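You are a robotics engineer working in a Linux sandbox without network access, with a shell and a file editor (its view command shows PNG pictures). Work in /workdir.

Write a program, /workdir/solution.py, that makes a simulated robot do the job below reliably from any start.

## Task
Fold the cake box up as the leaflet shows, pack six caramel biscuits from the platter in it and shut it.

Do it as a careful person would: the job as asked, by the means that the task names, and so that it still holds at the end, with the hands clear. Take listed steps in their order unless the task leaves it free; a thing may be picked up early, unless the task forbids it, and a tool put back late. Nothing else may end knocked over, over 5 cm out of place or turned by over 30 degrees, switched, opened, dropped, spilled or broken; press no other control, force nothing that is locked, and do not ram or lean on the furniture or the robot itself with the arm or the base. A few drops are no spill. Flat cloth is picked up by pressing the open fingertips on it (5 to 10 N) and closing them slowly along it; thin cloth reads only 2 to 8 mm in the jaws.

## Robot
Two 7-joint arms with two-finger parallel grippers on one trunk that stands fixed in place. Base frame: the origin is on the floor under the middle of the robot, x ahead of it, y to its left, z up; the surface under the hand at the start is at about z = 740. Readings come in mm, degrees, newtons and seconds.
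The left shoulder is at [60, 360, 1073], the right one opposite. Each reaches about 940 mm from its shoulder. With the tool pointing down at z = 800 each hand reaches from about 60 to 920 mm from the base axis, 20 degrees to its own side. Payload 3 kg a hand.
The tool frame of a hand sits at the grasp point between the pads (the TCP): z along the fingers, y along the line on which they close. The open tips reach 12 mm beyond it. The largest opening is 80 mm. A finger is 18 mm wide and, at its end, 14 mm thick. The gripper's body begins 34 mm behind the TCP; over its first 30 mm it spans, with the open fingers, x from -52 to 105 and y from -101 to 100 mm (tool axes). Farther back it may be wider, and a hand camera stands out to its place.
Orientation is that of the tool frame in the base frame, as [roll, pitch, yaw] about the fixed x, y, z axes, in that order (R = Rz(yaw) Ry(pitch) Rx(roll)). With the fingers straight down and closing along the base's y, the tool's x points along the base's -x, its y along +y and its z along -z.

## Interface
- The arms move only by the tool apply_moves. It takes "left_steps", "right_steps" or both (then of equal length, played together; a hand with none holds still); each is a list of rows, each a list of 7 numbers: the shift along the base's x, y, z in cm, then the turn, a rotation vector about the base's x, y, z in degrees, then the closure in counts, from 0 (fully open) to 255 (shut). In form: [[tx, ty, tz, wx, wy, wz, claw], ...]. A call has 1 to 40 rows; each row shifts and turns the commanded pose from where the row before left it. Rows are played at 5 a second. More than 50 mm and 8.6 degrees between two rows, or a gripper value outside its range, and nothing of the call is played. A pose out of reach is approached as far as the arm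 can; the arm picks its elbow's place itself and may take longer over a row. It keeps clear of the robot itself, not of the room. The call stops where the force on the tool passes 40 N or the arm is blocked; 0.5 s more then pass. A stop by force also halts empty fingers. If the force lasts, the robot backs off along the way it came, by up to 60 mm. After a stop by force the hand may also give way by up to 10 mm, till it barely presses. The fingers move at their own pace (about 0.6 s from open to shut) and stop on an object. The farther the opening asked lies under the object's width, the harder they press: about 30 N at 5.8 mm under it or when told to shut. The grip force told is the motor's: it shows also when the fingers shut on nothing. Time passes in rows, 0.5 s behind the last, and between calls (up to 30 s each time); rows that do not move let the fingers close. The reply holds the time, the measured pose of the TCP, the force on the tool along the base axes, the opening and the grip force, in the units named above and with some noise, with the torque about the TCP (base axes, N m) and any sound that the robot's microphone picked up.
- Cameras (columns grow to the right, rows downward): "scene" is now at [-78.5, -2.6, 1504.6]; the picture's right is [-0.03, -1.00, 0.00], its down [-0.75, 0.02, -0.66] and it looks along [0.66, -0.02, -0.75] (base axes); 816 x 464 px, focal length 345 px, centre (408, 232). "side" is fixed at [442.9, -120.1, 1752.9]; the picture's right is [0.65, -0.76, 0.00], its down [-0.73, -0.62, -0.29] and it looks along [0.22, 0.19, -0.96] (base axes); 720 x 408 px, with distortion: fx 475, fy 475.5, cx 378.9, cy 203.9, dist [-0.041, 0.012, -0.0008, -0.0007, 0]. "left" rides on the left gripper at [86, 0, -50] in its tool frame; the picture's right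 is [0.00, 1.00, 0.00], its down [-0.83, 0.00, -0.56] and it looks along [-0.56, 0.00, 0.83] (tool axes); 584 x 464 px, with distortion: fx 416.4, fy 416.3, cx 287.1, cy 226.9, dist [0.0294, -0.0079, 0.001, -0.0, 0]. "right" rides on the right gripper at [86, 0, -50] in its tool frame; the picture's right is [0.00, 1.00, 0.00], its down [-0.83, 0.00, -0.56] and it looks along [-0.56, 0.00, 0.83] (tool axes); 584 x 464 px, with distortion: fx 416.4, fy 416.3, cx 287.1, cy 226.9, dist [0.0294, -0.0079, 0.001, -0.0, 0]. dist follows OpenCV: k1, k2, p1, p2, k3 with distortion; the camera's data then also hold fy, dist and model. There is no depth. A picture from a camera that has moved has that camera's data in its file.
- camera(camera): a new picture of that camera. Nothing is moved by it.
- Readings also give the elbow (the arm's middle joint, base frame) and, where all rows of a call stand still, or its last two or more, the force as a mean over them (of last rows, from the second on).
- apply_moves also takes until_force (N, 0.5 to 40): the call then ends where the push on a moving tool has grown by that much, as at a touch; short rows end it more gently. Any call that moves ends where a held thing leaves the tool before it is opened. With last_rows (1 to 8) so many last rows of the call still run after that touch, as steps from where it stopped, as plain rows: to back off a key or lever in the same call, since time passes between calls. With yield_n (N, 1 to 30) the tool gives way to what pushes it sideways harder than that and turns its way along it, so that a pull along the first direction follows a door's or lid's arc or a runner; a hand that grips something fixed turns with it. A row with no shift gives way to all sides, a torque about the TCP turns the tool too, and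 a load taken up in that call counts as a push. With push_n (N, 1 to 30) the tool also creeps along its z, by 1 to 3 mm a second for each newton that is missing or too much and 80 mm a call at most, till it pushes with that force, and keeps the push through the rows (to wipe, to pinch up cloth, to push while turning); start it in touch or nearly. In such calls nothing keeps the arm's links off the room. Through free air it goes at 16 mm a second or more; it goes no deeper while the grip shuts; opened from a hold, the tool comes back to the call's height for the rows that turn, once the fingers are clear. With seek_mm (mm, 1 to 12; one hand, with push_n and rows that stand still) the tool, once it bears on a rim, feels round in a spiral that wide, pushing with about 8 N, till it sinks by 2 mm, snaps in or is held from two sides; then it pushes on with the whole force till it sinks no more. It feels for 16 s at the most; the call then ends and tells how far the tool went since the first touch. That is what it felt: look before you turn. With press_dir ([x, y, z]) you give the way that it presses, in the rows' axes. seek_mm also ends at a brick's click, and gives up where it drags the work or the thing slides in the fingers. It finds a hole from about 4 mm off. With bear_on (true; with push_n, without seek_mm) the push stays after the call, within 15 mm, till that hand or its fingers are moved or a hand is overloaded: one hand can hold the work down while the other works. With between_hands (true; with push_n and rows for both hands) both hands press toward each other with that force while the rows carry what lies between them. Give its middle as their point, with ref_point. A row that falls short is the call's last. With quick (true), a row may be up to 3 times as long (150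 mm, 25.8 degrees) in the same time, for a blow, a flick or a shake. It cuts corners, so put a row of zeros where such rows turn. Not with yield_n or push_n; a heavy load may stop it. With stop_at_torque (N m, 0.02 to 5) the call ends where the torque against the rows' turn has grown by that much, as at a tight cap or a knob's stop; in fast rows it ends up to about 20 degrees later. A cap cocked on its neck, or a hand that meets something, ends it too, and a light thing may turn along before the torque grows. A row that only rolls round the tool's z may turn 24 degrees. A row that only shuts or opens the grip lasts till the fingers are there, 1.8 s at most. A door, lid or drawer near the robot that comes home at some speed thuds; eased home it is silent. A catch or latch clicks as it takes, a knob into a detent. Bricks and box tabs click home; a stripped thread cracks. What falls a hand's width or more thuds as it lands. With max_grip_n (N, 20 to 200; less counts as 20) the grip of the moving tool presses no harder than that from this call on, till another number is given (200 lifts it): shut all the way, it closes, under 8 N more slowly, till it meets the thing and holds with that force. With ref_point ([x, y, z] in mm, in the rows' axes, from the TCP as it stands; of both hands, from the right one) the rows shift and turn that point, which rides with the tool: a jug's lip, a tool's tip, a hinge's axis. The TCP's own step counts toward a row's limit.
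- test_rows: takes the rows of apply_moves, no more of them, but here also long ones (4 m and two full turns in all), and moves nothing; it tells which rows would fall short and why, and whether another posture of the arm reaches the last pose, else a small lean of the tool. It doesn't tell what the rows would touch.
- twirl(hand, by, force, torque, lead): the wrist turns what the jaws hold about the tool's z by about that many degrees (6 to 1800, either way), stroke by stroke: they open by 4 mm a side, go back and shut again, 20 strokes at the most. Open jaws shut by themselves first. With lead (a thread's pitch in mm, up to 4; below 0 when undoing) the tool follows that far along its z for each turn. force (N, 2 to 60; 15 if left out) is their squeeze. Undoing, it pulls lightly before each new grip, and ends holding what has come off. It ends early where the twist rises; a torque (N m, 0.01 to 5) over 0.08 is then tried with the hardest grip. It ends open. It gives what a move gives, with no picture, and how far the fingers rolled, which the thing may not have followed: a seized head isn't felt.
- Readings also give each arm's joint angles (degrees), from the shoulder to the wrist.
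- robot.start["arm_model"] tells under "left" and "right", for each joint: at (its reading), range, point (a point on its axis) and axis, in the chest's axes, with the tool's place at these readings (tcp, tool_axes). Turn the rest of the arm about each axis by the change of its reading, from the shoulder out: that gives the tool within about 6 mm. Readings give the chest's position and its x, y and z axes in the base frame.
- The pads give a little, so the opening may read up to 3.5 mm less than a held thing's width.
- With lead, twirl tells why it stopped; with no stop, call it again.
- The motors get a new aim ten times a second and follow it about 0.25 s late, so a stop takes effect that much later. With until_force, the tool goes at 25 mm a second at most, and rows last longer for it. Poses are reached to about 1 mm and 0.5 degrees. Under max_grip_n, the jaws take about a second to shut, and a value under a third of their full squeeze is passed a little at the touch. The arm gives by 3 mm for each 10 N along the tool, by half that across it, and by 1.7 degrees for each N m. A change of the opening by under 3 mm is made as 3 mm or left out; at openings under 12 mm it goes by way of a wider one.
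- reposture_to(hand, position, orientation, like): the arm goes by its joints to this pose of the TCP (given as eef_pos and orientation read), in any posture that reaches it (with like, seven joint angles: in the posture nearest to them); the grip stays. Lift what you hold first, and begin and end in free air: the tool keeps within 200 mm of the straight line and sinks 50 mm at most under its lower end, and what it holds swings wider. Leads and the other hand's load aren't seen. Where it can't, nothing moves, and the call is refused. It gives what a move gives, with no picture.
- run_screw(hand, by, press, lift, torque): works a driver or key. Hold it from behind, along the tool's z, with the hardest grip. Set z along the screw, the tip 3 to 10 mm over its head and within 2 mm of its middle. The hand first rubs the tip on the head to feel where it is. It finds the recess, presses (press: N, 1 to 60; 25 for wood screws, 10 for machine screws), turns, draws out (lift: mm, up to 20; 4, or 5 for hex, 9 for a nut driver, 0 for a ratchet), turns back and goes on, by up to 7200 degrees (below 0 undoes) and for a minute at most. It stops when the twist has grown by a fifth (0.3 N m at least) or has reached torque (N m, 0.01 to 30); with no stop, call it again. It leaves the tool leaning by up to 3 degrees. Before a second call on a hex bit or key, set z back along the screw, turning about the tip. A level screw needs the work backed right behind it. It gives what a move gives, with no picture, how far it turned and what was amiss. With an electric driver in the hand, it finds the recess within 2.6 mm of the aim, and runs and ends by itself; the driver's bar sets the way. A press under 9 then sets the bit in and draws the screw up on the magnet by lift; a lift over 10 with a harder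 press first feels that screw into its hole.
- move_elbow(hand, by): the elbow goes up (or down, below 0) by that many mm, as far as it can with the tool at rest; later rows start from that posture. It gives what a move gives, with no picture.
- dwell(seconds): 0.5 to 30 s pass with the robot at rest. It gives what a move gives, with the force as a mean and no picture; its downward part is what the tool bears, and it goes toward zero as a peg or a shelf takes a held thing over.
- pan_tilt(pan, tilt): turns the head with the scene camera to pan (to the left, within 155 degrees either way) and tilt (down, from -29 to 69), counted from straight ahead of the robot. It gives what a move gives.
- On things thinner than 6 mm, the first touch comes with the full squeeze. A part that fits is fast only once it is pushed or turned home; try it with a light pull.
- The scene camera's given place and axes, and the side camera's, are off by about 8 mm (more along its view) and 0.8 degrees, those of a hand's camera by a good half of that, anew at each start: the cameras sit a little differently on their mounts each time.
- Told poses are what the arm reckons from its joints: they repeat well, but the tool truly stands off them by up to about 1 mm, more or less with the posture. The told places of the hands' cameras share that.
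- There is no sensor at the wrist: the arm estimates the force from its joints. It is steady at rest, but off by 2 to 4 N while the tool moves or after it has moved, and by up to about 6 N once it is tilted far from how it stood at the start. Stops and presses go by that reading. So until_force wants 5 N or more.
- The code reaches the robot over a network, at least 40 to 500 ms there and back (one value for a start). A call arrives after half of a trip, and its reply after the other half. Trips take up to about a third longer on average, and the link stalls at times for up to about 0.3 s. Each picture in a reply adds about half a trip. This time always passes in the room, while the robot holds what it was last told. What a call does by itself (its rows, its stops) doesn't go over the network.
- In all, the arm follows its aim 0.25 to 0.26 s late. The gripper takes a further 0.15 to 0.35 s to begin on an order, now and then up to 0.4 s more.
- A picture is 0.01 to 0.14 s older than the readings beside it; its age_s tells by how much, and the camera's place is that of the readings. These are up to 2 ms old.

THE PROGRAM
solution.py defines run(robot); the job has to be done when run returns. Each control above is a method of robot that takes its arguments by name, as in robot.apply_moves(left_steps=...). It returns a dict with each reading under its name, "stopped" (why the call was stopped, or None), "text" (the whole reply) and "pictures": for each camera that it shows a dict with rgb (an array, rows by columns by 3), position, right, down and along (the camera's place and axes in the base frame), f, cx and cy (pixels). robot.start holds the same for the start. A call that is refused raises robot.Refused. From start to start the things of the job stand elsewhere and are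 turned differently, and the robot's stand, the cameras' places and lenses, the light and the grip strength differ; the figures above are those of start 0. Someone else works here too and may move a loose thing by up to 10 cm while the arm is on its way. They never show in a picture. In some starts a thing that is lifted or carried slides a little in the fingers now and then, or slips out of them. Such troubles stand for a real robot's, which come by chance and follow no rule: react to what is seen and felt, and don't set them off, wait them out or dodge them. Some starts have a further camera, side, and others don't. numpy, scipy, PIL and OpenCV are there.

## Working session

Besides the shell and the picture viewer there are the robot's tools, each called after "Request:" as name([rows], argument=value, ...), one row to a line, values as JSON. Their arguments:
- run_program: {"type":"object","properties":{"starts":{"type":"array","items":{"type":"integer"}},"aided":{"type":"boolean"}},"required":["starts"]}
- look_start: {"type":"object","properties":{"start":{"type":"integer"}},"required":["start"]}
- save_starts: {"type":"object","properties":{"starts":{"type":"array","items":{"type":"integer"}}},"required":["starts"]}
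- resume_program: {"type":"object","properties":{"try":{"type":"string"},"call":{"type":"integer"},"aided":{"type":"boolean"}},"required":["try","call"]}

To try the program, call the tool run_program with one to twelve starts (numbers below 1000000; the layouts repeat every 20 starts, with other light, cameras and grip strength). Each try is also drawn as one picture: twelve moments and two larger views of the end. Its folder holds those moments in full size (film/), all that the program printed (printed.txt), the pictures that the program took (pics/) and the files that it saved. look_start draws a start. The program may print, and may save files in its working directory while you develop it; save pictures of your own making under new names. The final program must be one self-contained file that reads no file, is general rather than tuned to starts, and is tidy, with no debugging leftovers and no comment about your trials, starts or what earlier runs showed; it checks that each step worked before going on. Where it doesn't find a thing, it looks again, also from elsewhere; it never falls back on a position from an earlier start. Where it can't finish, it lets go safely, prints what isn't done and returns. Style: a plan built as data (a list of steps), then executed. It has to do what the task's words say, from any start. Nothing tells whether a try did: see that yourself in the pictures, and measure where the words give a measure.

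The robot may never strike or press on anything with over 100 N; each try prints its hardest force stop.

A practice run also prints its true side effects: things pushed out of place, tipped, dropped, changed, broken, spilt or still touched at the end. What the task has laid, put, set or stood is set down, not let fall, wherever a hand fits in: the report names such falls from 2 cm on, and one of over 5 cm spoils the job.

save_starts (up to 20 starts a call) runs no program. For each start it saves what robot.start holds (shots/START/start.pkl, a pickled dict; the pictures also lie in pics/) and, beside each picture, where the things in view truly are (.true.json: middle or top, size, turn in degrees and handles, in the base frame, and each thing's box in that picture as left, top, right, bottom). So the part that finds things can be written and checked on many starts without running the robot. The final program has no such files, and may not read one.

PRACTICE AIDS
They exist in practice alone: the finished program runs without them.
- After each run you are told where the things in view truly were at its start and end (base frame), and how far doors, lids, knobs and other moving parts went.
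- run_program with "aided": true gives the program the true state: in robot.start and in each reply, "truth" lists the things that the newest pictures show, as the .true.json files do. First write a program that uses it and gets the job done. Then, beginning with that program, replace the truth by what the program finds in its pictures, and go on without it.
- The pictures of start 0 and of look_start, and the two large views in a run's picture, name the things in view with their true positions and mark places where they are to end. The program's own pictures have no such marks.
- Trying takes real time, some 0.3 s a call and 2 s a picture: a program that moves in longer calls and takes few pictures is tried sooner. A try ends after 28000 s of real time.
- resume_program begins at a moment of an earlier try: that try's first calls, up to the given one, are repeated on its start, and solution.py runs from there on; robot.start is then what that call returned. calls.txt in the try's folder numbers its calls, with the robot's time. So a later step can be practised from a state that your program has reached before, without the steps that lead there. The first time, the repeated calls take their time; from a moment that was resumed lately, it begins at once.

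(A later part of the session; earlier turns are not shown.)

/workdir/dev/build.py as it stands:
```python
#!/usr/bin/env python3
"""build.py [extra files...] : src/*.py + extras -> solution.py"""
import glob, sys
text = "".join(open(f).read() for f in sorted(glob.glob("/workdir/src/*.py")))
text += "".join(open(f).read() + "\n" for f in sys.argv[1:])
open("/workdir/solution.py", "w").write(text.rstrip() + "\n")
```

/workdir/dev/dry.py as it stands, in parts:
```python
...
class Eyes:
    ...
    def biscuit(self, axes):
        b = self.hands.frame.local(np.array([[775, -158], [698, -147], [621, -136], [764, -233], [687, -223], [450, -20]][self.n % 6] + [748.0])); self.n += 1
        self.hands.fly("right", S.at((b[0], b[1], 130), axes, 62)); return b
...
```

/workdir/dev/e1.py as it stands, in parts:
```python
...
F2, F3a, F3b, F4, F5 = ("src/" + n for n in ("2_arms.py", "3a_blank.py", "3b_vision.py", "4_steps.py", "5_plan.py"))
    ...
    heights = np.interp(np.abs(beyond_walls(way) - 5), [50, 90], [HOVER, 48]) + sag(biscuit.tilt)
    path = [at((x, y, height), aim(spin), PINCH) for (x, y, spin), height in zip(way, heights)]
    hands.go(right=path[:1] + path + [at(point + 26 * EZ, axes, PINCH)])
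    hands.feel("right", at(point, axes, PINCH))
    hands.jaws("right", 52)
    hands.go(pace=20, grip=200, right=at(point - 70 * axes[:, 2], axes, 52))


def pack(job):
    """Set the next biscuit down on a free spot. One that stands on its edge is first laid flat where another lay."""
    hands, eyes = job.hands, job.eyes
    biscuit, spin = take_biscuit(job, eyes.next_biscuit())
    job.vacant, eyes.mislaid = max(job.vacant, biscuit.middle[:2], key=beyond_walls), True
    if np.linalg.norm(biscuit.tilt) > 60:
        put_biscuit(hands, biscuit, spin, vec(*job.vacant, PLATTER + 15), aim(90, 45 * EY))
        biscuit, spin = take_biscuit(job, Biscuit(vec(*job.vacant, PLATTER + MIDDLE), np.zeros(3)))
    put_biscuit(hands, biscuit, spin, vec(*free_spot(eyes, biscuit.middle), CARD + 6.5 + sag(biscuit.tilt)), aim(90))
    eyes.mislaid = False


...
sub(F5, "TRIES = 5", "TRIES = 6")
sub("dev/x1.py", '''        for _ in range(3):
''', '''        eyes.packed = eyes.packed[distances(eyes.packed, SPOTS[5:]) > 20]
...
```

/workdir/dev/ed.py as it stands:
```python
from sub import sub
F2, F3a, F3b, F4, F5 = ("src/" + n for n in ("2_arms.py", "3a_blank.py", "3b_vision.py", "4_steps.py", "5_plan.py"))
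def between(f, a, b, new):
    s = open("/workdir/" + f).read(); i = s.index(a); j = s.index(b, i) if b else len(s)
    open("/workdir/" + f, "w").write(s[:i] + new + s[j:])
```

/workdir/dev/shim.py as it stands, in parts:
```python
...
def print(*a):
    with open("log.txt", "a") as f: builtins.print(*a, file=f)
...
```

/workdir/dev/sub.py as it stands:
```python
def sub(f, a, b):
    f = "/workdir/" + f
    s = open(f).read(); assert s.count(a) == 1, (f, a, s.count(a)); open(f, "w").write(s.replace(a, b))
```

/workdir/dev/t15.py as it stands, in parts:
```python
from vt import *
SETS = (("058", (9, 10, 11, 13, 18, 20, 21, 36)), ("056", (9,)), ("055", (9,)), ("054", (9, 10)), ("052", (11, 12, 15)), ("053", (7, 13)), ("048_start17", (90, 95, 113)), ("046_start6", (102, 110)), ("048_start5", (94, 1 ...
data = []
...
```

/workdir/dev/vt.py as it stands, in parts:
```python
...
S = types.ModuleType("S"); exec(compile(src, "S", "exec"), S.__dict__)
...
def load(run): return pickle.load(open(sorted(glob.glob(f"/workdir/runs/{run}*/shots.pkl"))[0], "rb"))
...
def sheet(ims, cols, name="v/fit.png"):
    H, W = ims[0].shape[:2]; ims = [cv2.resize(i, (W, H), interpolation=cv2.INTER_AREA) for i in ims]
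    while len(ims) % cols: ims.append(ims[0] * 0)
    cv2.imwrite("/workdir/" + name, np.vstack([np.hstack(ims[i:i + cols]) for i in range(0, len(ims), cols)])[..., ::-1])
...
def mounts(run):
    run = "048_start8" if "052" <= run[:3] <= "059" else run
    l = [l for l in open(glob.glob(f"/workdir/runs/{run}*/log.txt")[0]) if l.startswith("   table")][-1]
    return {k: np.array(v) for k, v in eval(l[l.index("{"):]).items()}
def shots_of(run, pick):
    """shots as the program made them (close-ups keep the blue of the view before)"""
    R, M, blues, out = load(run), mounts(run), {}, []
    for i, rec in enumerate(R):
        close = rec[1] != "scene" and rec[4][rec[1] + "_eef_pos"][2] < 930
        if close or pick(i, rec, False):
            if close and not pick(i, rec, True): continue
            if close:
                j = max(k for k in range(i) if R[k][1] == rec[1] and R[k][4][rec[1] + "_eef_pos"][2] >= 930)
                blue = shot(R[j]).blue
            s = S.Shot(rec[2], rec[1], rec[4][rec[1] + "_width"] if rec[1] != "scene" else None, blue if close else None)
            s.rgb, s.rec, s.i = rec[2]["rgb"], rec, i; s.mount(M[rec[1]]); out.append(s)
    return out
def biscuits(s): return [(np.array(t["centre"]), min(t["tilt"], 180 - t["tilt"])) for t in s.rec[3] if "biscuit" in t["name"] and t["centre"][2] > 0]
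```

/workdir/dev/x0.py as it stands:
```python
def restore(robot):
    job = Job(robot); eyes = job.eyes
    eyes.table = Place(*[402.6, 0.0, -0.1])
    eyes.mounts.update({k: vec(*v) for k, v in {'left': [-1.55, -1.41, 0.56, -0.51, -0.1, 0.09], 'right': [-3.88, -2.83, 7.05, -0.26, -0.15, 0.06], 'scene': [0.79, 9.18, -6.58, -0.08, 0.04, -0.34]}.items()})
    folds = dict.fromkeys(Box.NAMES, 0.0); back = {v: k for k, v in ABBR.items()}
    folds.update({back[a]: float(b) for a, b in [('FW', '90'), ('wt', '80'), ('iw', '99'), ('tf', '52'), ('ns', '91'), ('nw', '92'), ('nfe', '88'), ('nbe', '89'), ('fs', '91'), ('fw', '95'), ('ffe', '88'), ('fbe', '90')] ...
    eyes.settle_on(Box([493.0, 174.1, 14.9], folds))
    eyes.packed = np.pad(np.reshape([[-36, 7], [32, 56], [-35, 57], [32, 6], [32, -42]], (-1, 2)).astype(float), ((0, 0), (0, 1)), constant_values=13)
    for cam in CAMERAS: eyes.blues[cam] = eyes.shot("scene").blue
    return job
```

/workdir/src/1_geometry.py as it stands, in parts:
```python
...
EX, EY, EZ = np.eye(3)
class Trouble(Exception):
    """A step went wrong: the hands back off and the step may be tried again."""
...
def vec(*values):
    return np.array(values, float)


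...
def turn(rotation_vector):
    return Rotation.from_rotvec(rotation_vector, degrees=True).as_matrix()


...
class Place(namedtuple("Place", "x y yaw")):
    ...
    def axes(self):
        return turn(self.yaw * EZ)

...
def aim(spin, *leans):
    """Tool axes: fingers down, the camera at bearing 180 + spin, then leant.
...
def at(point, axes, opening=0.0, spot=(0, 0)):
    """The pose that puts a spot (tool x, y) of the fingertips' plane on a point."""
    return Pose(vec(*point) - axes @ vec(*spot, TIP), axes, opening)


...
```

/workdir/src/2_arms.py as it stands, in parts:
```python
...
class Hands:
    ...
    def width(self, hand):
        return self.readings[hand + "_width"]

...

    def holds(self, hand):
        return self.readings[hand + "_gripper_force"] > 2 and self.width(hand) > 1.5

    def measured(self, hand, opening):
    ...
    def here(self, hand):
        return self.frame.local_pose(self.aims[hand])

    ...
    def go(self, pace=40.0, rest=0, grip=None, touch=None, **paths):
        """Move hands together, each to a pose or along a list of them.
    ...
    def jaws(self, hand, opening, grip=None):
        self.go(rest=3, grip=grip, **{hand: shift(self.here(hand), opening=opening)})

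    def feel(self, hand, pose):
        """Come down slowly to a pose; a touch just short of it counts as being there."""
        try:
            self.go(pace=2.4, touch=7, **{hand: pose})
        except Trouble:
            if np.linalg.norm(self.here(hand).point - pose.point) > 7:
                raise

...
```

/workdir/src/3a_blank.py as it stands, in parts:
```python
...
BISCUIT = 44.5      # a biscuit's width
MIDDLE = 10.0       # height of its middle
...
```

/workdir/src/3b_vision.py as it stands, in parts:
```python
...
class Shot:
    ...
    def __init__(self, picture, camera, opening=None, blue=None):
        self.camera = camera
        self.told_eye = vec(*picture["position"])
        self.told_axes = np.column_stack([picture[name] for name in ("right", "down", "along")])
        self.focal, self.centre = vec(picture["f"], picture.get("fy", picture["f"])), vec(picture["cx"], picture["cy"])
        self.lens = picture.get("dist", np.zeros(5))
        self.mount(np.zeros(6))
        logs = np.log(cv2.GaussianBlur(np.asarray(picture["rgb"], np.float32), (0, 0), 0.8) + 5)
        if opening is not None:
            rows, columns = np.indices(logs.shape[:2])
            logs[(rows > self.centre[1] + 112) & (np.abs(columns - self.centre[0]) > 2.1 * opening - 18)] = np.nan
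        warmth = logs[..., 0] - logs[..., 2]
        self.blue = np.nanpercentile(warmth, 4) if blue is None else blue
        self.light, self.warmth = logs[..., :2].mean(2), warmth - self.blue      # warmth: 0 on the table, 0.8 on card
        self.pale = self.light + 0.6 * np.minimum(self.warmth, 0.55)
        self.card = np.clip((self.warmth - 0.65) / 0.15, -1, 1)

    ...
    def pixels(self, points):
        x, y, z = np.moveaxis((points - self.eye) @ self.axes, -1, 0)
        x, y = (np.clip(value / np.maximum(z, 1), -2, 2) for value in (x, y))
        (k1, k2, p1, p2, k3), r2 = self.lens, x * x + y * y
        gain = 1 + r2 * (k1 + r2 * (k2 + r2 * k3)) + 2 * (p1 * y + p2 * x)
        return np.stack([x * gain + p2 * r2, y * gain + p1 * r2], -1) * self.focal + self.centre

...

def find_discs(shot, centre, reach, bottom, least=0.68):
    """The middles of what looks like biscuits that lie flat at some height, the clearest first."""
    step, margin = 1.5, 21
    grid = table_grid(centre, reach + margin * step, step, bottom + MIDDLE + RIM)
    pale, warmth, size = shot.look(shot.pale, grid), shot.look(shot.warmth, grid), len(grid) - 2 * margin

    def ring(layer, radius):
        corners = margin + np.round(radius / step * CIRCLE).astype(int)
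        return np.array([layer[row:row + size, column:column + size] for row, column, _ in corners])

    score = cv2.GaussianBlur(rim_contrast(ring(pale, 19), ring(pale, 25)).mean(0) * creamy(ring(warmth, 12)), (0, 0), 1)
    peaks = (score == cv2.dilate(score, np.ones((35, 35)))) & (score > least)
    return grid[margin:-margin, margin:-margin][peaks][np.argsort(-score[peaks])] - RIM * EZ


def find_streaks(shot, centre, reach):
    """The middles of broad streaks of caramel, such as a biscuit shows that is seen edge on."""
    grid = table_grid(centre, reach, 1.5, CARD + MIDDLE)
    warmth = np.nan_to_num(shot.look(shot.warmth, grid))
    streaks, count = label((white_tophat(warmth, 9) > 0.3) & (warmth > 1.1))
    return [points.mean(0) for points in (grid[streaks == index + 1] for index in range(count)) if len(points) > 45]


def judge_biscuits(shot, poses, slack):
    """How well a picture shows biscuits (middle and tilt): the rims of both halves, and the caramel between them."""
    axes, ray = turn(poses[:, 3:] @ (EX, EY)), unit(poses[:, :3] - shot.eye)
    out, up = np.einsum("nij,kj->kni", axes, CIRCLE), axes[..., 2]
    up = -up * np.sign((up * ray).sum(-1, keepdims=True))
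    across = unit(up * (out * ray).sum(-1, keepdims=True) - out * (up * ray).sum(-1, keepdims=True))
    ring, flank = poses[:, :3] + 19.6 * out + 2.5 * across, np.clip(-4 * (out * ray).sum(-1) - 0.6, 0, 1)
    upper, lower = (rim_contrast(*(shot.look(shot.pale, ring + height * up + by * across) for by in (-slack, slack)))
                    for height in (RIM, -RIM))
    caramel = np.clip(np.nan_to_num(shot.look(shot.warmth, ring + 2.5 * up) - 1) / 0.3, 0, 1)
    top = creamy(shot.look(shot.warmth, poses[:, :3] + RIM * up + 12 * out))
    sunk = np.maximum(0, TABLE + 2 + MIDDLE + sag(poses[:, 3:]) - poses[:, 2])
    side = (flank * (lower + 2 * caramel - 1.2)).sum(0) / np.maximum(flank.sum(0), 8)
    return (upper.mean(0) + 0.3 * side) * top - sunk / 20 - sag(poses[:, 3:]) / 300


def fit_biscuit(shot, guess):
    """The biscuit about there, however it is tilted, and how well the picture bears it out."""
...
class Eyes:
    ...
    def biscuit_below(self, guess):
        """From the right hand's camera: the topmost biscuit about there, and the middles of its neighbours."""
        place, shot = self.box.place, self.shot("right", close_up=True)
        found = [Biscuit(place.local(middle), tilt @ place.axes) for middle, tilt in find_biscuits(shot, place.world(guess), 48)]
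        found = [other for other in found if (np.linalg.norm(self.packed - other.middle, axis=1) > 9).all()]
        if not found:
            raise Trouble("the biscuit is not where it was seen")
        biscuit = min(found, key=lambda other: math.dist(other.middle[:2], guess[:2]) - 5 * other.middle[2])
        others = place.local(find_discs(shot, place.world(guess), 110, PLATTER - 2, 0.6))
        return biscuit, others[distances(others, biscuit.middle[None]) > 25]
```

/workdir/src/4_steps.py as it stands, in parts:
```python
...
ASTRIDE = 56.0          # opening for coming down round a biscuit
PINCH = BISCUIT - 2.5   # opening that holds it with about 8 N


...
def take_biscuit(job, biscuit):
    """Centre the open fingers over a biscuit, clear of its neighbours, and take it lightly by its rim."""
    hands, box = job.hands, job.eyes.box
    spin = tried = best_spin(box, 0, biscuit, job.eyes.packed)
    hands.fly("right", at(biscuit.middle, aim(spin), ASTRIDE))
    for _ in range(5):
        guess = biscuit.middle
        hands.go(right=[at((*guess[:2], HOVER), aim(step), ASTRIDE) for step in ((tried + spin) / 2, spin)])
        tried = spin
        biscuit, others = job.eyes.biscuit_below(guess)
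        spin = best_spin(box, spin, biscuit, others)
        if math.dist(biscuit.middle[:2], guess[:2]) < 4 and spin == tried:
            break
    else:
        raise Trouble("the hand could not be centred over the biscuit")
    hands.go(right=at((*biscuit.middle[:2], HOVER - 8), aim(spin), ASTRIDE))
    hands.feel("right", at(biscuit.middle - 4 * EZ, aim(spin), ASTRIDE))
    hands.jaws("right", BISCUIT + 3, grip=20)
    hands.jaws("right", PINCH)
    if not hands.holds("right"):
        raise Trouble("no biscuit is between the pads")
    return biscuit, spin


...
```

Request:
resume_program(try="048_start8", call=594, aided=true)

```text
start 8: the program ran to its end; ended at 2014 s after 420 calls; force stops 0; side effects: caramel cake broken; picture: runs/059_start8/film.png
truly, at the start (base frame, mm): cake box middle [544.0, 237.0, 741.0], turned -3.0 degrees; caramel biscuit middle [475.0, -65.0, 758.0], turned -110.0 degrees; cake box inside top [544.0, 239.0, 743.0], turned -3.0 degrees; caramel biscuit middle [619.0, -161.0, 758.0], turned 10.0 degrees; caramel biscuit middle [580.0, -94.0, 758.0], turned -70.0 degrees; caramel biscuit middle [541.0, -26.0, 758.0], turned -150.0 degrees; caramel biscuit middle [514.0, -132.0, 758.0], turned -30.0 degrees; caramel biscuit middle [553.0, -200.0, 758.0], turned 50.0 degrees; red t-shirt middle [776.0, -307.0, 772.0], its own corners (two of the hem, then the upper outer ends) [[758.0, -316.0, 761.0], [779.0, -322.0, 741.0], [795.0, -247.0, 741.0], [800.0, -412.0, 747.0]], the middle of its top edge [838.0, -311.0, 741.0], 19% lying open; cake box right side middle [658.0, 232.0, 741.0], turned to 0.0 degrees (shut 90.0, open 0.0); platter middle [547.0, -113.0, 744.0], turned -150.0 degrees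; cake box right front ear middle [652.0, 111.0, 741.0], turned to -0.0 degrees (shut 90.0, open 0.0); cake box right back ear middle [663.0, 350.0, 741.0], turned to 0.0 degrees (shut 90.0, open 0.0); cake box leaflet middle [898.0, 194.0, 873.0], turned -93.0 degrees; cake box front wall middle [538.0, 118.0, 741.0], turned to -0.0 degrees (shut 90.0, open 0.0); cake box back wall middle [549.0, 356.0, 741.0], turned to -0.0 degrees (shut 90.0, open 0.0)
truly, at the end (base frame, mm): cake box middle [491.0, 173.0, 741.0], turned 14.0 degrees; caramel biscuit middle [508.0, 235.0, 753.0], turned 59.0 degrees; cake box inside top [491.0, 174.0, 743.0], turned 14.0 degrees; caramel biscuit middle [444.0, 219.0, 753.0], turned -21.0 degrees; caramel biscuit middle [521.0, 186.0, 753.0], turned 139.0 degrees; caramel biscuit middle [456.0, 172.0, 753.0], turned -61.0 degrees; caramel biscuit middle [533.0, 139.0, 753.0], turned 100.0 degrees; caramel biscuit middle [9350.0, -7555.0, -59991.0], turned 106.0 degrees; cake box right lid wing middle [514.0, 422.0, 765.0], turned to 97.8 degrees (shut 90.0, open 0.0); cake box lid flap middle [410.0, 497.0, 763.0], turned to 52.4 degrees (shut 90.0, open 0.0); cake box lid middle [434.0, 399.0, 745.0], turned to -2.1 degrees (shut 90.0, open 0.0); cake box left lid wing middle [353.0, 382.0, 765.0], turned to 96.3 degrees (shut 90.0, open 0.0); cake box right back ear middle [529.0, 277.0, 766.0], turned to 87.5 degrees (shut 90.0, open 0.0); cake box back wall middle [462.0, 288.0, 743.0], turned to 3.0 degrees (shut 90.0, open 0.0); cake box left back ear middle [408.0, 247.0, 766.0], turned to 87.5 degrees (shut 90.0, open 0.0); cake box right side middle [578.0, 194.0, 766.0], turned to 89.9 degrees (shut 90.0, open 0.0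)
truly, parts that move: cake box right side turns from 90 (shut) to 0 (open) degrees: 0 at the start, 0 to 89.9 on the way, 89.9 at the end; cake box right front ear turns from 90 (shut) to 0 (open) degrees: -0 at the start, -0 to 89.6 on the way, 89.6 at the end; cake box right back ear turns from 90 (shut) to 0 (open) degrees: 0 at the start, 0 to 87.6 on the way, 87.5 at the end; cake box front wall turns from 90 (shut) to 0 (open) degrees: -0 at the start, -0 to 89.6 on the way, 89.6 at the end; cake box back wall turns from 90 (shut) to 0 (open) degrees: -0 at the start, -0 to 3 on the way, 3 at the end; cake box wall top turns from 90 (shut) to 0 (open) degrees: 76.2 at the start, 76.2 to 76.2 on the way, 76.2 at the end; cake box inner wall turns from 90 (shut) to 0 (open) degrees: 102.7 at the start, 102.7 to 102.7 on the way, 102.7 at the end; cake box right lid wing turns from 90 (shut) to 0 (open) degrees: 97.8 at the start, 97.8 to 97.8 on the way, 97.8 at the end
```

```bash
cd /workdir; dev/P 059 160
```

```text
 survey [1140] #3 [493. 174.2 14.9] packed 5 
== pack biscuit 6 (real 11 s)
 next [ 15.1 -280. 18. ] 0.3s
 below #6 spin -0 [ 16.3 -281.2 16.3] [ 1. -3.] 0 err[ 1.3 0.4 -1.7] true tilt 0 0.4s
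 survey [1171] #7 [493.1 173.9 14.9] packed 6 
 below #9 spin 68 [-34.5 -46.6 12.6] [-0. 2.] 2 err[-0.6 -0.9 -0.4] true tilt 0 1.0s
 grip 44.3 12.0
 survey [1212] #10 [492.8 174. 14.8] packed 5 
#### release 0 -34 -108 0 lies [([-34.0, -147.0, 10.0], 0)]
== pack biscuit 6 (real 68 s)
 next [ -40.2 -145.6 18. ] 8.1s
 below #14 spin 45 [ -35.7 -147.6 12.1] [-0. 1.] 0 err[-1.2 -0.5 2.1] true tilt 0 0.4s
 below #15 spin 45 [ -35.4 -147.7 12. ] [0. 0.] 0 err[-0.9 -0.6 2. ] true tilt 0 0.4s
 [1245] apply R[-35. -45. 12.] F[ 0. -1. 1.] w43.9 ['stopped in row 11 (right hand): the force on the tool changed by as much as was asked; the commanded pose n
 survey [1252] #16 [493. 173.9 14.8] packed 6 
 below #18 spin 68 [-36.6 -43.1 14.4] [-2. 1.] 2 err[-0.6 -0.9 1.4] true tilt 0 1.0s
 grip 43.6 8.6
 survey [1293] #19 [491.8 173.2 14.4] packed 5 
#### release 1 -34 -97 0 lies [([-44.0, -152.0, 10.0], 0)]
== pack biscuit 6 (real 135 s)
 next [ -49.9 -150. 18. ] 7.9s
 below #23 spin 0 [ -45.6 -151.2 12. ] [0. 0.] 0 err[-1.8 0.9 2. ] true tilt 0 0.4s
 below #24 spin 0 [ -45.8 -151.2 12.3] [0. 1.] 0 err[-2. 0.9 2.3] true tilt 0 0.4s
 [1322] apply R[ -45. -146. 69.] F[-1. 0. -1.] w41.4 ['stopped in row 4 (right hand): the held thing left the tool; the commanded pose is now the measured one']
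pack biscuit 6: a move was stopped: stopped in row 4 (right hand): the held thing left the tool; the commanded pose is now the measured one
 survey [1340] #25 [491.6 173.2 14.3] packed 5 
 next [ -41.7 -142.9 18. ] 8.3s
 below #28 spin 68 [ -37. -145.9 12. ] [0. 0.] 0 err[-1.4 -1. 2. ] true tilt 0 0.4s
 below #29 spin 68 [ -36.9 -146.3 12. ] [0. 0.] 0 err[-1.2 -1.3 2. ] true tilt 0 0.4s
 [1373] apply R[-34. -46. 12.] F[-1. -0. 1.] w43.6 ['stopped in row 11 (right hand): the force on the tool changed by as much as was asked; the commanded pose n
 survey [1381] #30 [491.7 173.1 14.4] packed 6 
 below #32 spin 68 [-35.6 -43.8 12.7] [2. 1.] 2 err[-1. 0.1 -0.3] true tilt 0 1.2s
 grip 43.6 8.1
 survey [1422] #33 [491.6 172.6 14.2] packed 5 
#### release 2 -34 -90 0 lies [([-34.0, -139.0, 23.0], 90)]
== pack biscuit 6 (real 226 s)
 next [ -34.9 -137.9 26.3] 8.4s
 below #36 spin 68 [ -34.1 -138.9 23.5] [-92. 2.] 0 err[-0.4 -0.3 0.5] true tilt 90 0.4s
pack biscuit 6: the biscuit is not where it was seen
 survey [1456] #38 [491.5 172.6 14.2] packed 5 
 next [ -34.8 -137.5 25.2] 10.6s
 below #41 spin 68 [ -33.9 -138.2 22.5] [-93. 3.] 0 err[-0.4 0.4 -0.5] true tilt 90 0.6s
pack biscuit 6: the biscuit is not where it was seen
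 survey [1492] #43 [491.5 172.6 14.2] packed 5 
 next [ -33.8 -137.7 24.9] 10.8s
 below #46 spin 68 [ -34. -138.9 23.1] [-92. 2.] 0 err[-0.5 -0.3 0.1] true tilt 90 0.4s
pack biscuit 6: the biscuit is not where it was seen
 survey [1529] #48 [491.5 172.7 14.2] packed 5 
 next [ -34. -137.9 24.9] 11.5s
 below #51 spin 68 [ -34.1 -139.1 23.1] [-92. 1.] 0 err[-0.5 -0.4 0.1] true tilt 90 0.4s
 below #52 spin 90 [ -33.7 -140.4 24.5] [-91. -2.] 0 err[-0.1 -1.7 1.5] true tilt 90 0.6s
 [1565] apply R[ 17. -280. 28.] F[ 0. 0. -2.] w43.6 ['stopped in row 11 (right hand): the force on the tool changed by as much as was asked; the commanded pose 
 below #53 spin -0 [ 17.8 -265.3 15.6] [ 2. -4.] 0 err[ 2. 0.4 -2.4] true tilt 0 0.4s
 below #54 spin -0 [ 18. -264.9 15. ] [ 1. -3.] 0 err[ 2.2 0.8 -3. ] true tilt 0 0.4s
 survey [1602] #55 [491.5 172.7 14.2] packed 6 
 below #57 spin 68 [-35.7 -46.1 12.6] [-2. 0.] 1 err[-0.9 -0.5 -0.4] true tilt 0 1.1s
 grip 44.3 11.5
 survey [1642] #58 [491.2 172.3 14. ] packed 5 
#### release 3 -34 -83 0 lies [([-34.0, -64.0, 27.0], 66)]
== pack biscuit 6 (real 380 s)
 next [-33. -63.4 29.1] 8.8s
 below #61 spin -90 [-32.6 -64.6 26.2] [68. 1.] 1 err[ 1.1 -0.6 -0.8] true tilt 66 1.0s
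pack biscuit 6: no biscuit is between the pads
 survey [1690] #62 [491. 172.2 14. ] packed 6 
 below #64 spin 68 [-32.3 -44. 13.2] [3. 2.] 2 err[-0.7 -0.2 0.2] true tilt 0 1.2s
 grip 44.3 12.6
 survey [1730] #65 [491.1 172.3 14.1] packed 5 strays [[-41. -26.]]
#### release 4 -34 -72 0 lies [([-42.0, -34.0, 22.0], 30)]
== pack biscuit 6 (real 432 s)
 next [-39.5 -19.9 30.9] 8.8s
 below #68 spin 90 [-43.5 -36.5 23.4] [21. 11.] 3 err[-1.9 -2.4 1.4] true tilt 30 0.8s
 below #69 spin 90 [-42.9 -35.1 21.8] [ 20. -11.] 3 err[-1.2 -0.9 -0.2] true tilt 30 1.0s
 below #70 spin 45 [-43. -35.1 22.2] [27. -5.] 2 err[-1.3 -0.9 0.2] true tilt 30 0.9s
 [1760] apply R[-43. -35. 18.] F[ 0. -0. -1.] w41.4 ['heard: crash', 'stopped in row 4 (right hand): the held thing left the tool; the commanded pose is now the
pack biscuit 6: a move was stopped: stopped in row 4 (right hand): the held thing left the tool; the commanded pose is now the measured one
 survey [1779] #71 [490.7 173. 13.9] packed 5 
pack biscuit 6: no further biscuit was found
 survey [1829] #86 [490.8 173. 13.9] packed 5 
pack biscuit 6: no further biscuit was found
 survey [1878] #101 [490.6 172.9 13.9] packed 5 
pack biscuit 6: no further biscuit was found
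 survey [1928] #116 [490.8 173. 13.9] packed 5 
pack biscuit 6: no further biscuit was found
 survey [1978] #131 [490.6 172.8 13.9] packed 5 
pack biscuit 6: no further biscuit was found
Traceback (most recent call last):
 File "solution.py", line 1532, in run
 job.carry_out(step)
 ~~~~~~~~~~~~~^^^^^^
 File "solution.py", line 1476, in carry_out
 LABEL[0] = step.label; print("==", step.label, f"(real {time.time() - T0:.0f} s)"); _carry_out(self, step)
 ~~~~~~~~~~^^^^^^^^^^^^
 File "solution.py", line 1407, in carry_out
 raise Trouble(f"{TRIES} tries to {step.label} failed")
<run_path>.Trouble: 6 tries to pack biscuit 6 failed
```

```bash
cd /workdir/dev; cat > t13.py <<'E'
from vt import *
import sys
ss = shots_of(sys.argv[1], lambda i, rec, close: i in eval(sys.argv[2]))
ims = []
for s in ss:
    tcp = np.array(s.rec[4][s.camera + "_eef_pos"]); im = np.ascontiguousarray(s.rgb).copy()
    c, reach = (tcp, 48) if tcp[2] < 900 else ((492, 130), 130)
    for k, g in enumerate([g for bottom in (5, 20) for g in S.find_discs(s, c, reach, bottom, 0.35)] + S.find_streaks(s, c, reach)):
        (m, t), score = S.fit_biscuit(s, g); A = S.turn(t)
        cv2.circle(im, tuple(int(v) for v in s.pixels(g)), 3, (0, 255, 0), -1)
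        if score > 0.6:
            for p in s.pixels(m + 7 * A[:, 2] + 22.2 * S.CIRCLE @ A.T): cv2.circle(im, tuple(int(v) for v in p), 1, (255, 0, 0), -1)
            cv2.putText(im, f"{score:.2f}", tuple(int(v) for v in s.pixels(m) + (0, 9 * (k % 3))), 0, 0.4, (0, 0, 255))
    ims.append(im)
sheet(ims, min(3, len(ims)))
E
python3 t13.py 059 "(37,42,61,68,69,70)"
```

```text
(no output)
```

View /workdir/v/fit.png

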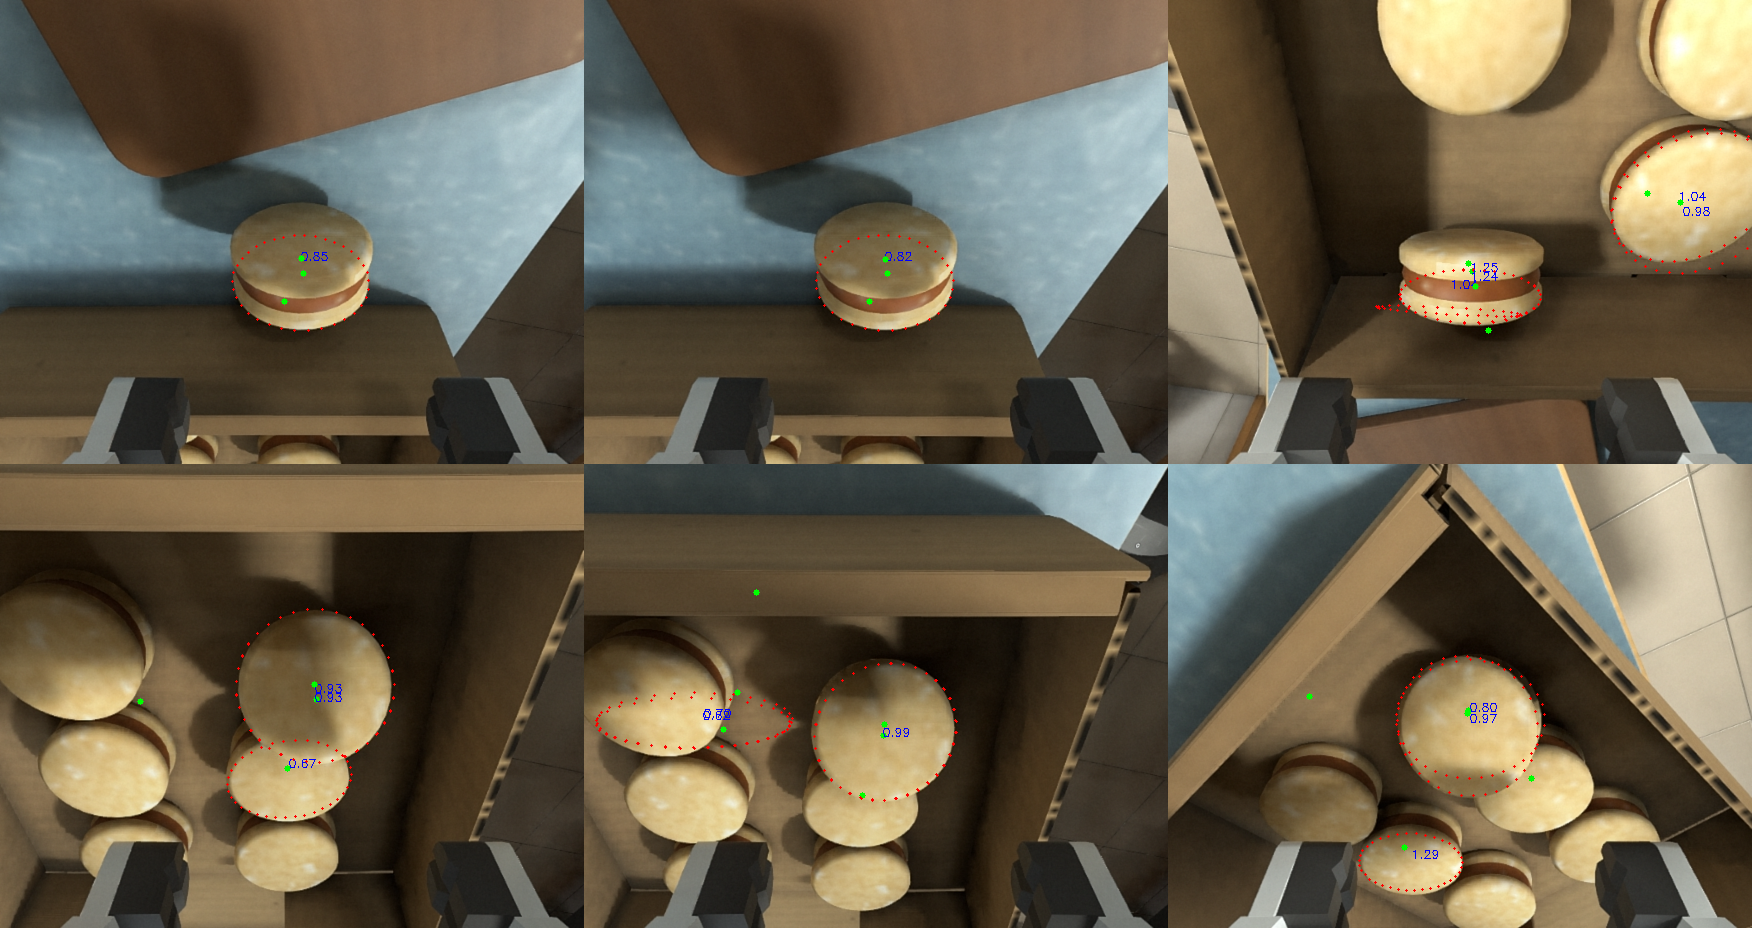

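```bash
cd /workdir/dev; cp ed.py e1.py; cat >> e1.py <<'E'
sub(F3b, "self.pale = self.light + 0.6 * np.minimum(self.warmth, 0.55)", "self.pale = self.light + 2 * np.minimum(self.warmth, 0.4)    # a biscuit outshines card, platter and table")
sub(F3b, "TABLE + 2 + MIDDLE + sag", "TABLE + 0.5 + MIDDLE + sag")
sub(F3b, "math.dist(other.middle[:2], guess[:2]) - 5 * other.middle[2]", "math.dist(other.middle[:2], guess[:2]) - 3.5 * other.middle[2]")
sub(F4, '''PINCH = BISCUIT - 2.5   # opening that holds it with about 8 N
''', '')
sub(F4, '''    hands.feel("right", at(biscuit.middle - 4 * EZ, aim(spin), ASTRIDE))
    hands.jaws("right", BISCUIT + 3, grip=20)
    hands.jaws("right", PINCH)
    if not hands.holds("right"):
        raise Trouble("no biscuit is between the pads")
    return biscuit, spin
''', '''    hands.feel("right", at(biscuit.middle - 5 * EZ, aim(spin), ASTRIDE))
    for opening in BISCUIT + vec(6.7, 3.6, 0.5, -2.6):
        hands.jaws("right", opening, grip=20)
        if hands.grip("right") > 3.5:
            return biscuit, spin
    raise Trouble("no biscuit is between the pads")
''')
sub(F4, '''    path = [at((x, y, height), aim(spin), PINCH) for (x, y, spin), height in zip(way, heights)]
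    hands.go(right=path[:1] + path + [at(point + 26 * EZ, axes, PINCH)])
    hands.feel("right", at(point, axes, PINCH))
    hands.jaws("right", 52)
    hands.go(pace=20, grip=200, right=at(point - 70 * axes[:, 2], axes, 52))
''', '''    pinch = hands.here("right").opening
    path = [at((x, y, height), aim(spin), pinch) for (x, y, spin), height in zip(way, heights)]
    hands.go(pace=20, right=path[:1] + path + [at(point + 26 * EZ, axes, pinch)])
    hands.feel("right", at(point, axes, pinch))
    hands.jaws("right", 53)
    hands.go(pace=20, grip=200, right=at(point - 70 * axes[:, 2], axes, 53))
''')
sub(F4, "CARD + 6.5 + sag", "CARD + 5 + sag")
sub(F2, '''    def holds(self, hand):
        return self.readings[hand + "_gripper_force"] > 2 and self.width(hand) > 1.5
''', '''    def grip(self, hand):
        return self.readings[hand + "_gripper_force"]

    def holds(self, hand):
        return self.grip(hand) > 2 and self.width(hand) > 1.5
''')
sub("dev/x1.py", "        try:\n            print(", "        try:\n            PINCH = hands.here('right').opening; print(")
E
python3 e1.py
cat > t18.py <<'E'
from vt import *
# flat detector: true and false scores in scene shots and in the survey's right view
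def peaks(s, centre, reach, bottom):
    out = {}
    for least in np.arange(0.3, 1.0, 0.04):
        for p in S.find_discs(s, centre, reach, bottom, least): out[tuple(p)] = least
    return out
for run in ("046_start6", "048_start8", "048_start17", "048_start5", "048_start18"):
    for cam in ("scene", "right"):
        ss = shots_of(run, lambda i, rec, close: not close and rec[1] == cam and rec[0].startswith("pack") and (cam == "scene" or abs(rec[4]["right_eef_pos"][2] - 960) < 3))
        T, F = [], []
        for s in (ss[0], ss[len(ss) // 2], ss[-1]):
            P = peaks(s, *(((650, -150), 400, 8) if cam == "scene" else ((492, 175), 110, 3))); B = [c for c, t in biscuits(s) if (c[2] > 756) == (cam == "scene")]
            T += [max([v for p, v in P.items() if np.linalg.norm(c[:2] - p[:2]) < 12], default=0) for c in B]
            F += [v for p, v in P.items() if min([np.linalg.norm(c[:2] - p[:2]) for c, t in biscuits(s)], default=99) > 15]
        print(run, cam, "true", np.sort(T)[:5], "false", np.sort(F)[::-1][:4])
E
OMP_NUM_THREADS=1 python3 t18.py; sed -i 's/^SETS = (/SETS = (("059", (37, 42, 61, 68, 69, 70, 23)), /' t15.py; OMP_NUM_THREADS=1 python3 t15.py | grep close
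```

```text
046_start6 scene true [0.86 0.9  0.9  0.9  0.9 ] false [0.58 0.58 0.58 0.58]
046_start6 right true [0.94 0.94 0.94 0.94 0.94] false [0.54 0.54 0.54 0.42]
048_start8 scene true [0.94 0.94 0.98 0.98 0.98] false [0.62 0.62 0.62 0.58]
048_start8 right true [0.9  0.9  0.94 0.94 0.94] false [0.54 0.54 0.5  0.5 ]
048_start17 scene true [0.9  0.94 0.94 0.94 0.94] false [0.58 0.58 0.54 0.54]
048_start17 right true [0.94 0.94 0.94 0.94 0.94] false [0.46 0.46 0.46 0.46]
048_start5 scene true [0.94 0.94 0.94 0.94 0.94] false [0.58 0.58 0.58 0.58]
048_start5 right true [0.9  0.94 0.94 0.94 0.94] false [0.54 0.54 0.54 0.42]
048_start18 scene true [0.86 0.86 0.9  0.9  0.9 ] false [0.5  0.46 0.46 0.42]
048_start18 right true [0.94 0.94 0.94 0.94 0.94] false [0.54 0.5  0.46 0.42]
059 #23 right close n2 0.5s | 1.25 e1,1 t1/0 || false 0.00
059 #37 right close n3 0.6s | 1.04 e1,1 t92/90 || false 0.00
059 #42 right close n3 0.6s | 1.01 e0,0 t92/90 || false 0.00
059 #61 right close n6 1.1s | 1.25 e1,-1 t68/66 || false 0.63
059 #68 right close n4 0.9s | 0.67 e3,2 t9/0 | 0.93 e3,1 t20/30 || false 0.53
059 #69 right close n6 1.2s | 0.48 e2,1 t7/0 | 0.99 e1,-0 t23/30 || false 0.70
059 #70 right close n5 0.9s | miss t0 | 0.97 e1,-0 t27/30 || false 0.45
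058 #9 right close n6 1.2s | 1.06 e0,-1 t2/0 || false 0.00
058 #13 right close n7 1.3s || false 0.36
058 #21 right close n3 0.6s | 1.33 e1,0 t77/74 || false 0.00
058 #36 right close n3 0.6s | 1.33 e0,-0 t77/74 || false 0.00
056 #9 right close n6 1.2s | 1.04 e1,1 t4/0 || false 0.65
055 #9 right close n6 1.2s | 1.34 e2,-2 t1/0 || false 0.31
054 #9 right close n8 1.5s | 1.25 e1,1 t4/0 || false 0.66
054 #10 right close n7 1.3s | 1.25 e1,-1 t3/0 | 1.16 e1,-1 t4/0 || false 0.90
053 #7 right close n2 0.3s | 1.31 e1,-0 t8/12 || false 0.00
053 #13 right close n2 0.4s | 1.33 e1,1 t14/15 || false 0.00
048_start17 #90 right close n3 0.5s | 1.43 e1,-2 t1/0 || false 0.00
048_start17 #95 right close n5 0.9s | 1.44 e1,-1 t4/0 || false 0.00
046_start6 #102 right close n2 0.4s | 1.35 e2,-1 t3/0 || false 0.00
046_start6 #110 right close n2 0.4s | 1.35 e2,-2 t4/0 || false 0.00
048_start5 #94 right close n2 0.4s | 1.39 e2,-2 t3/0 || false 0.00
048_start18 #94 right close n2 0.4s | 1.34 e0,-1 t3/0 || false 0.00
```

```bash
cd /workdir; sed -i 's/bottom, least=0.68/bottom, least=0.75/' src/3b_vision.py; sed -i 's/^DROPS = .*/DROPS = ((-34, -90, 0), (-34, -83, 0), (-34, -114, 1), (-34, -100, 1), (-34, -104, 0), (-34, -66, 0), (0, -60, 0), (-34, -72, 0), (-34, -24, 0), (30, -40, 0), (0, 30, 0))/' dev/x1.py; python3 dev/build.py dev/shim.py dev/x0.py dev/x1.py; sed -i 's/<= "059"/<= "069"/' dev/vt.py
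```

```text
(no output)
```

Request:
resume_program(try="048_start8", call=594, aided=true)

```text
start 8: the program ran to its end; ended at 1495 s after 159 calls; force stops 0; side effects: none; picture: runs/060_start8/film.png
truly, at the start (base frame, mm): cake box middle [544.0, 237.0, 741.0], turned -3.0 degrees; caramel biscuit middle [475.0, -65.0, 758.0], turned -110.0 degrees; cake box inside top [544.0, 239.0, 743.0], turned -3.0 degrees; caramel biscuit middle [619.0, -161.0, 758.0], turned 10.0 degrees; caramel biscuit middle [580.0, -94.0, 758.0], turned -70.0 degrees; caramel biscuit middle [541.0, -26.0, 758.0], turned -150.0 degrees; caramel biscuit middle [514.0, -132.0, 758.0], turned -30.0 degrees; caramel biscuit middle [553.0, -200.0, 758.0], turned 50.0 degrees; red t-shirt middle [776.0, -307.0, 772.0], its own corners (two of the hem, then the upper outer ends) [[758.0, -316.0, 761.0], [779.0, -322.0, 741.0], [795.0, -247.0, 741.0], [800.0, -412.0, 747.0]], the middle of its top edge [838.0, -311.0, 741.0], 19% lying open; cake box right side middle [658.0, 232.0, 741.0], turned to 0.0 degrees (shut 90.0, open 0.0); platter middle [547.0, -113.0, 744.0], turned -150.0 degrees; cake box right front ear middle [652.0, 111.0, 741.0], turned to -0.0 degrees (shut 90.0, open 0.0); cake box right back ear middle [663.0, 350.0, 741.0], turned to 0.0 degrees (shut 90.0, open 0.0); cake box leaflet middle [898.0, 194.0, 873.0], turned -93.0 degrees; cake box front wall middle [538.0, 118.0, 741.0], turned to -0.0 degrees (shut 90.0, open 0.0); cake box back wall middle [549.0, 356.0, 741.0], turned to -0.0 degrees (shut 90.0, open 0.0)
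truly, at the end (base frame, mm): cake box middle [493.0, 173.0, 741.0], turned 15.0 degrees; caramel biscuit middle [509.0, 236.0, 753.0], turned 60.0 degrees; cake box inside top [492.0, 175.0, 743.0], turned 15.0 degrees; caramel biscuit middle [445.0, 219.0, 753.0], turned -21.0 degrees; caramel biscuit middle [522.0, 187.0, 753.0], turned 140.0 degrees; caramel biscuit middle [457.0, 171.0, 753.0], turned -60.0 degrees; caramel biscuit middle [535.0, 140.0, 753.0], turned 100.0 degrees; caramel biscuit middle [582.0, -99.0, 771.0], turned 16.0 degrees; platter middle [547.0, -113.0, 744.0], turned -150.0 degrees; cake box wall top middle [516.0, 85.0, 791.0], turned to 76.2 degrees (shut 90.0, open 0.0); cake box front wall middle [517.0, 81.0, 766.0], turned to 89.6 degrees (shut 90.0, open 0.0); cake box right lid wing middle [512.0, 423.0, 763.0], turned to 97.8 degrees (shut 90.0, open 0.0); cake box inner wall middle [515.0, 88.0, 768.0], turned to 102.7 degrees (shut 90.0, open 0.0); cake box right front ear middle [574.0, 100.0, 766.0], turned to 89.6 degrees (shut 90.0, open 0.0); cake box left front ear middle [458.0, 69.0, 766.0], turned to 89.6 degrees (shut 90.0, open 0.0); cake box lid flap middle [408.0, 497.0, 761.0], turned to 52.5 degrees (shut 90.0, open 0.0)
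truly, parts that move: cake box right side turns from 90 (shut) to 0 (open) degrees: 0 at the start, 0 to 89.9 on the way, 89.9 at the end; cake box right front ear turns from 90 (shut) to 0 (open) degrees: -0 at the start, -0 to 89.6 on the way, 89.6 at the end; cake box right back ear turns from 90 (shut) to 0 (open) degrees: 0 at the start, 0 to 87.6 on the way, 87.6 at the end; cake box front wall turns from 90 (shut) to 0 (open) degrees: -0 at the start, -0 to 89.6 on the way, 89.6 at the end; cake box back wall turns from 90 (shut) to 0 (open) degrees: -0 at the start, -0 to 2.1 on the way, 2.1 at the end; cake box wall top turns from 90 (shut) to 0 (open) degrees: 76.2 at the start, 76.2 to 76.2 on the way, 76.2 at the end; cake box inner wall turns from 90 (shut) to 0 (open) degrees: 102.7 at the start, 102.7 to 102.7 on the way, 102.7 at the end; cake box right lid wing turns from 90 (shut) to 0 (open) degrees: 97.8 at the start, 97.8 to 97.8 on the way, 97.8 at the end
```

```bash
cd /workdir; dev/P 060 130 | grep -v "^ survey.*packed [56] $\|^== \|^ next"
```

```text
 below #6 spin -0 [ 16.6 -280.8 15.7] [ 1. -3.] 0 err[ 1.6 0.7 -2.3] true tilt 0 0.4s
 below #9 spin 67 [-35. -44.6 11.4] [2. 0.] 2 err[-0.2 0.2 -1.6] true tilt 0 0.9s
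 grip 44.6 10.1
#### release 0 -34 -90 0 lies [([-35.0, -139.0, 24.0], 68)]
 below #14 spin 68 [ -35.2 -140.4 24.8] [-71. 2.] 0 err[-0.6 -1.1 0.8] true tilt 68 0.4s
 below #15 spin 90 [ -34.5 -140.2 24.7] [-71. -0.] 0 err[ 0.1 -0.9 0.7] true tilt 68 0.5s
 [1259] apply R[ 16. -281. 27.] F[ 0. -0. 0.] w44.3 ['stopped in row 11 (right hand): the force on the tool changed by as much as 
 below #16 spin -0 [ 20.6 -287.5 27. ] [83. -7.] 0 err[ 2.5 -1.2 -4. ] true tilt 90 0.2s
pack biscuit 6: the biscuit is not where it was seen
 below #22 spin 0 [ 19.4 -286.9 27. ] [85. -4.] 0 err[ 1.7 -0.3 -4. ] true tilt 90 0.3s
pack biscuit 6: the biscuit is not where it was seen
 below #28 spin 0 [ 21.1 -286.8 25.9] [85. -4.] 0 err[ 3. -0.2 -5.1] true tilt 90 0.2s
pack biscuit 6: the biscuit is not where it was seen
 below #34 spin 0 [ 19.7 -286.5 28.1] [84. -2.] 0 err[ 1.8 -0.1 -2.9] true tilt 90 0.2s
pack biscuit 6: the biscuit is not where it was seen
 below #40 spin -0 [ 20.8 -287.2 27. ] [85. -4.] 0 err[ 2.8 -0.4 -4. ] true tilt 90 0.2s
pack biscuit 6: the biscuit is not where it was seen
 below #46 spin -0 [ 20.5 -287.1 27. ] [85. -4.] 0 err[ 2.6 -0.6 -4. ] true tilt 90 0.2s
pack biscuit 6: the biscuit is not where it was seen
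Traceback (most recent call last):
 File "solution.py", line 1535, in run
 job.carry_out(step)
 ~~~~~~~~~~~~~^^^^^^
 File "solution.py", line 1479, in carry_out
 LABEL[0] = step.label; print("==", step.label, f"(real {time.time() - T0:.0f} s)"); _carry_out(self, step)
 ~~~~~~~~~~^^^^^^^^^^^^
 File "solution.py", line 1410, in carry_out
 raise Trouble(f"{TRIES} tries to {step.label} failed")
<run_path>.Trouble: 6 tries to pack biscuit 6 failed
```

```bash
cd /workdir/dev; python3 t13.py 060 "(16,17,23)"; python3 -c "
import pickle,glob
s=pickle.load(open(glob.glob('/workdir/shots/0/start.pkl')[0],'rb')); print(s['arm_model']['right']['range'])"
```

```text
[[-164.0, 164.0], [-99.0, 99.0], [-164.0, 164.0], [6.0, 174.0], [-164.0, 164.0], [-33.0, 179.0], [-209.0, 119.0]]
```

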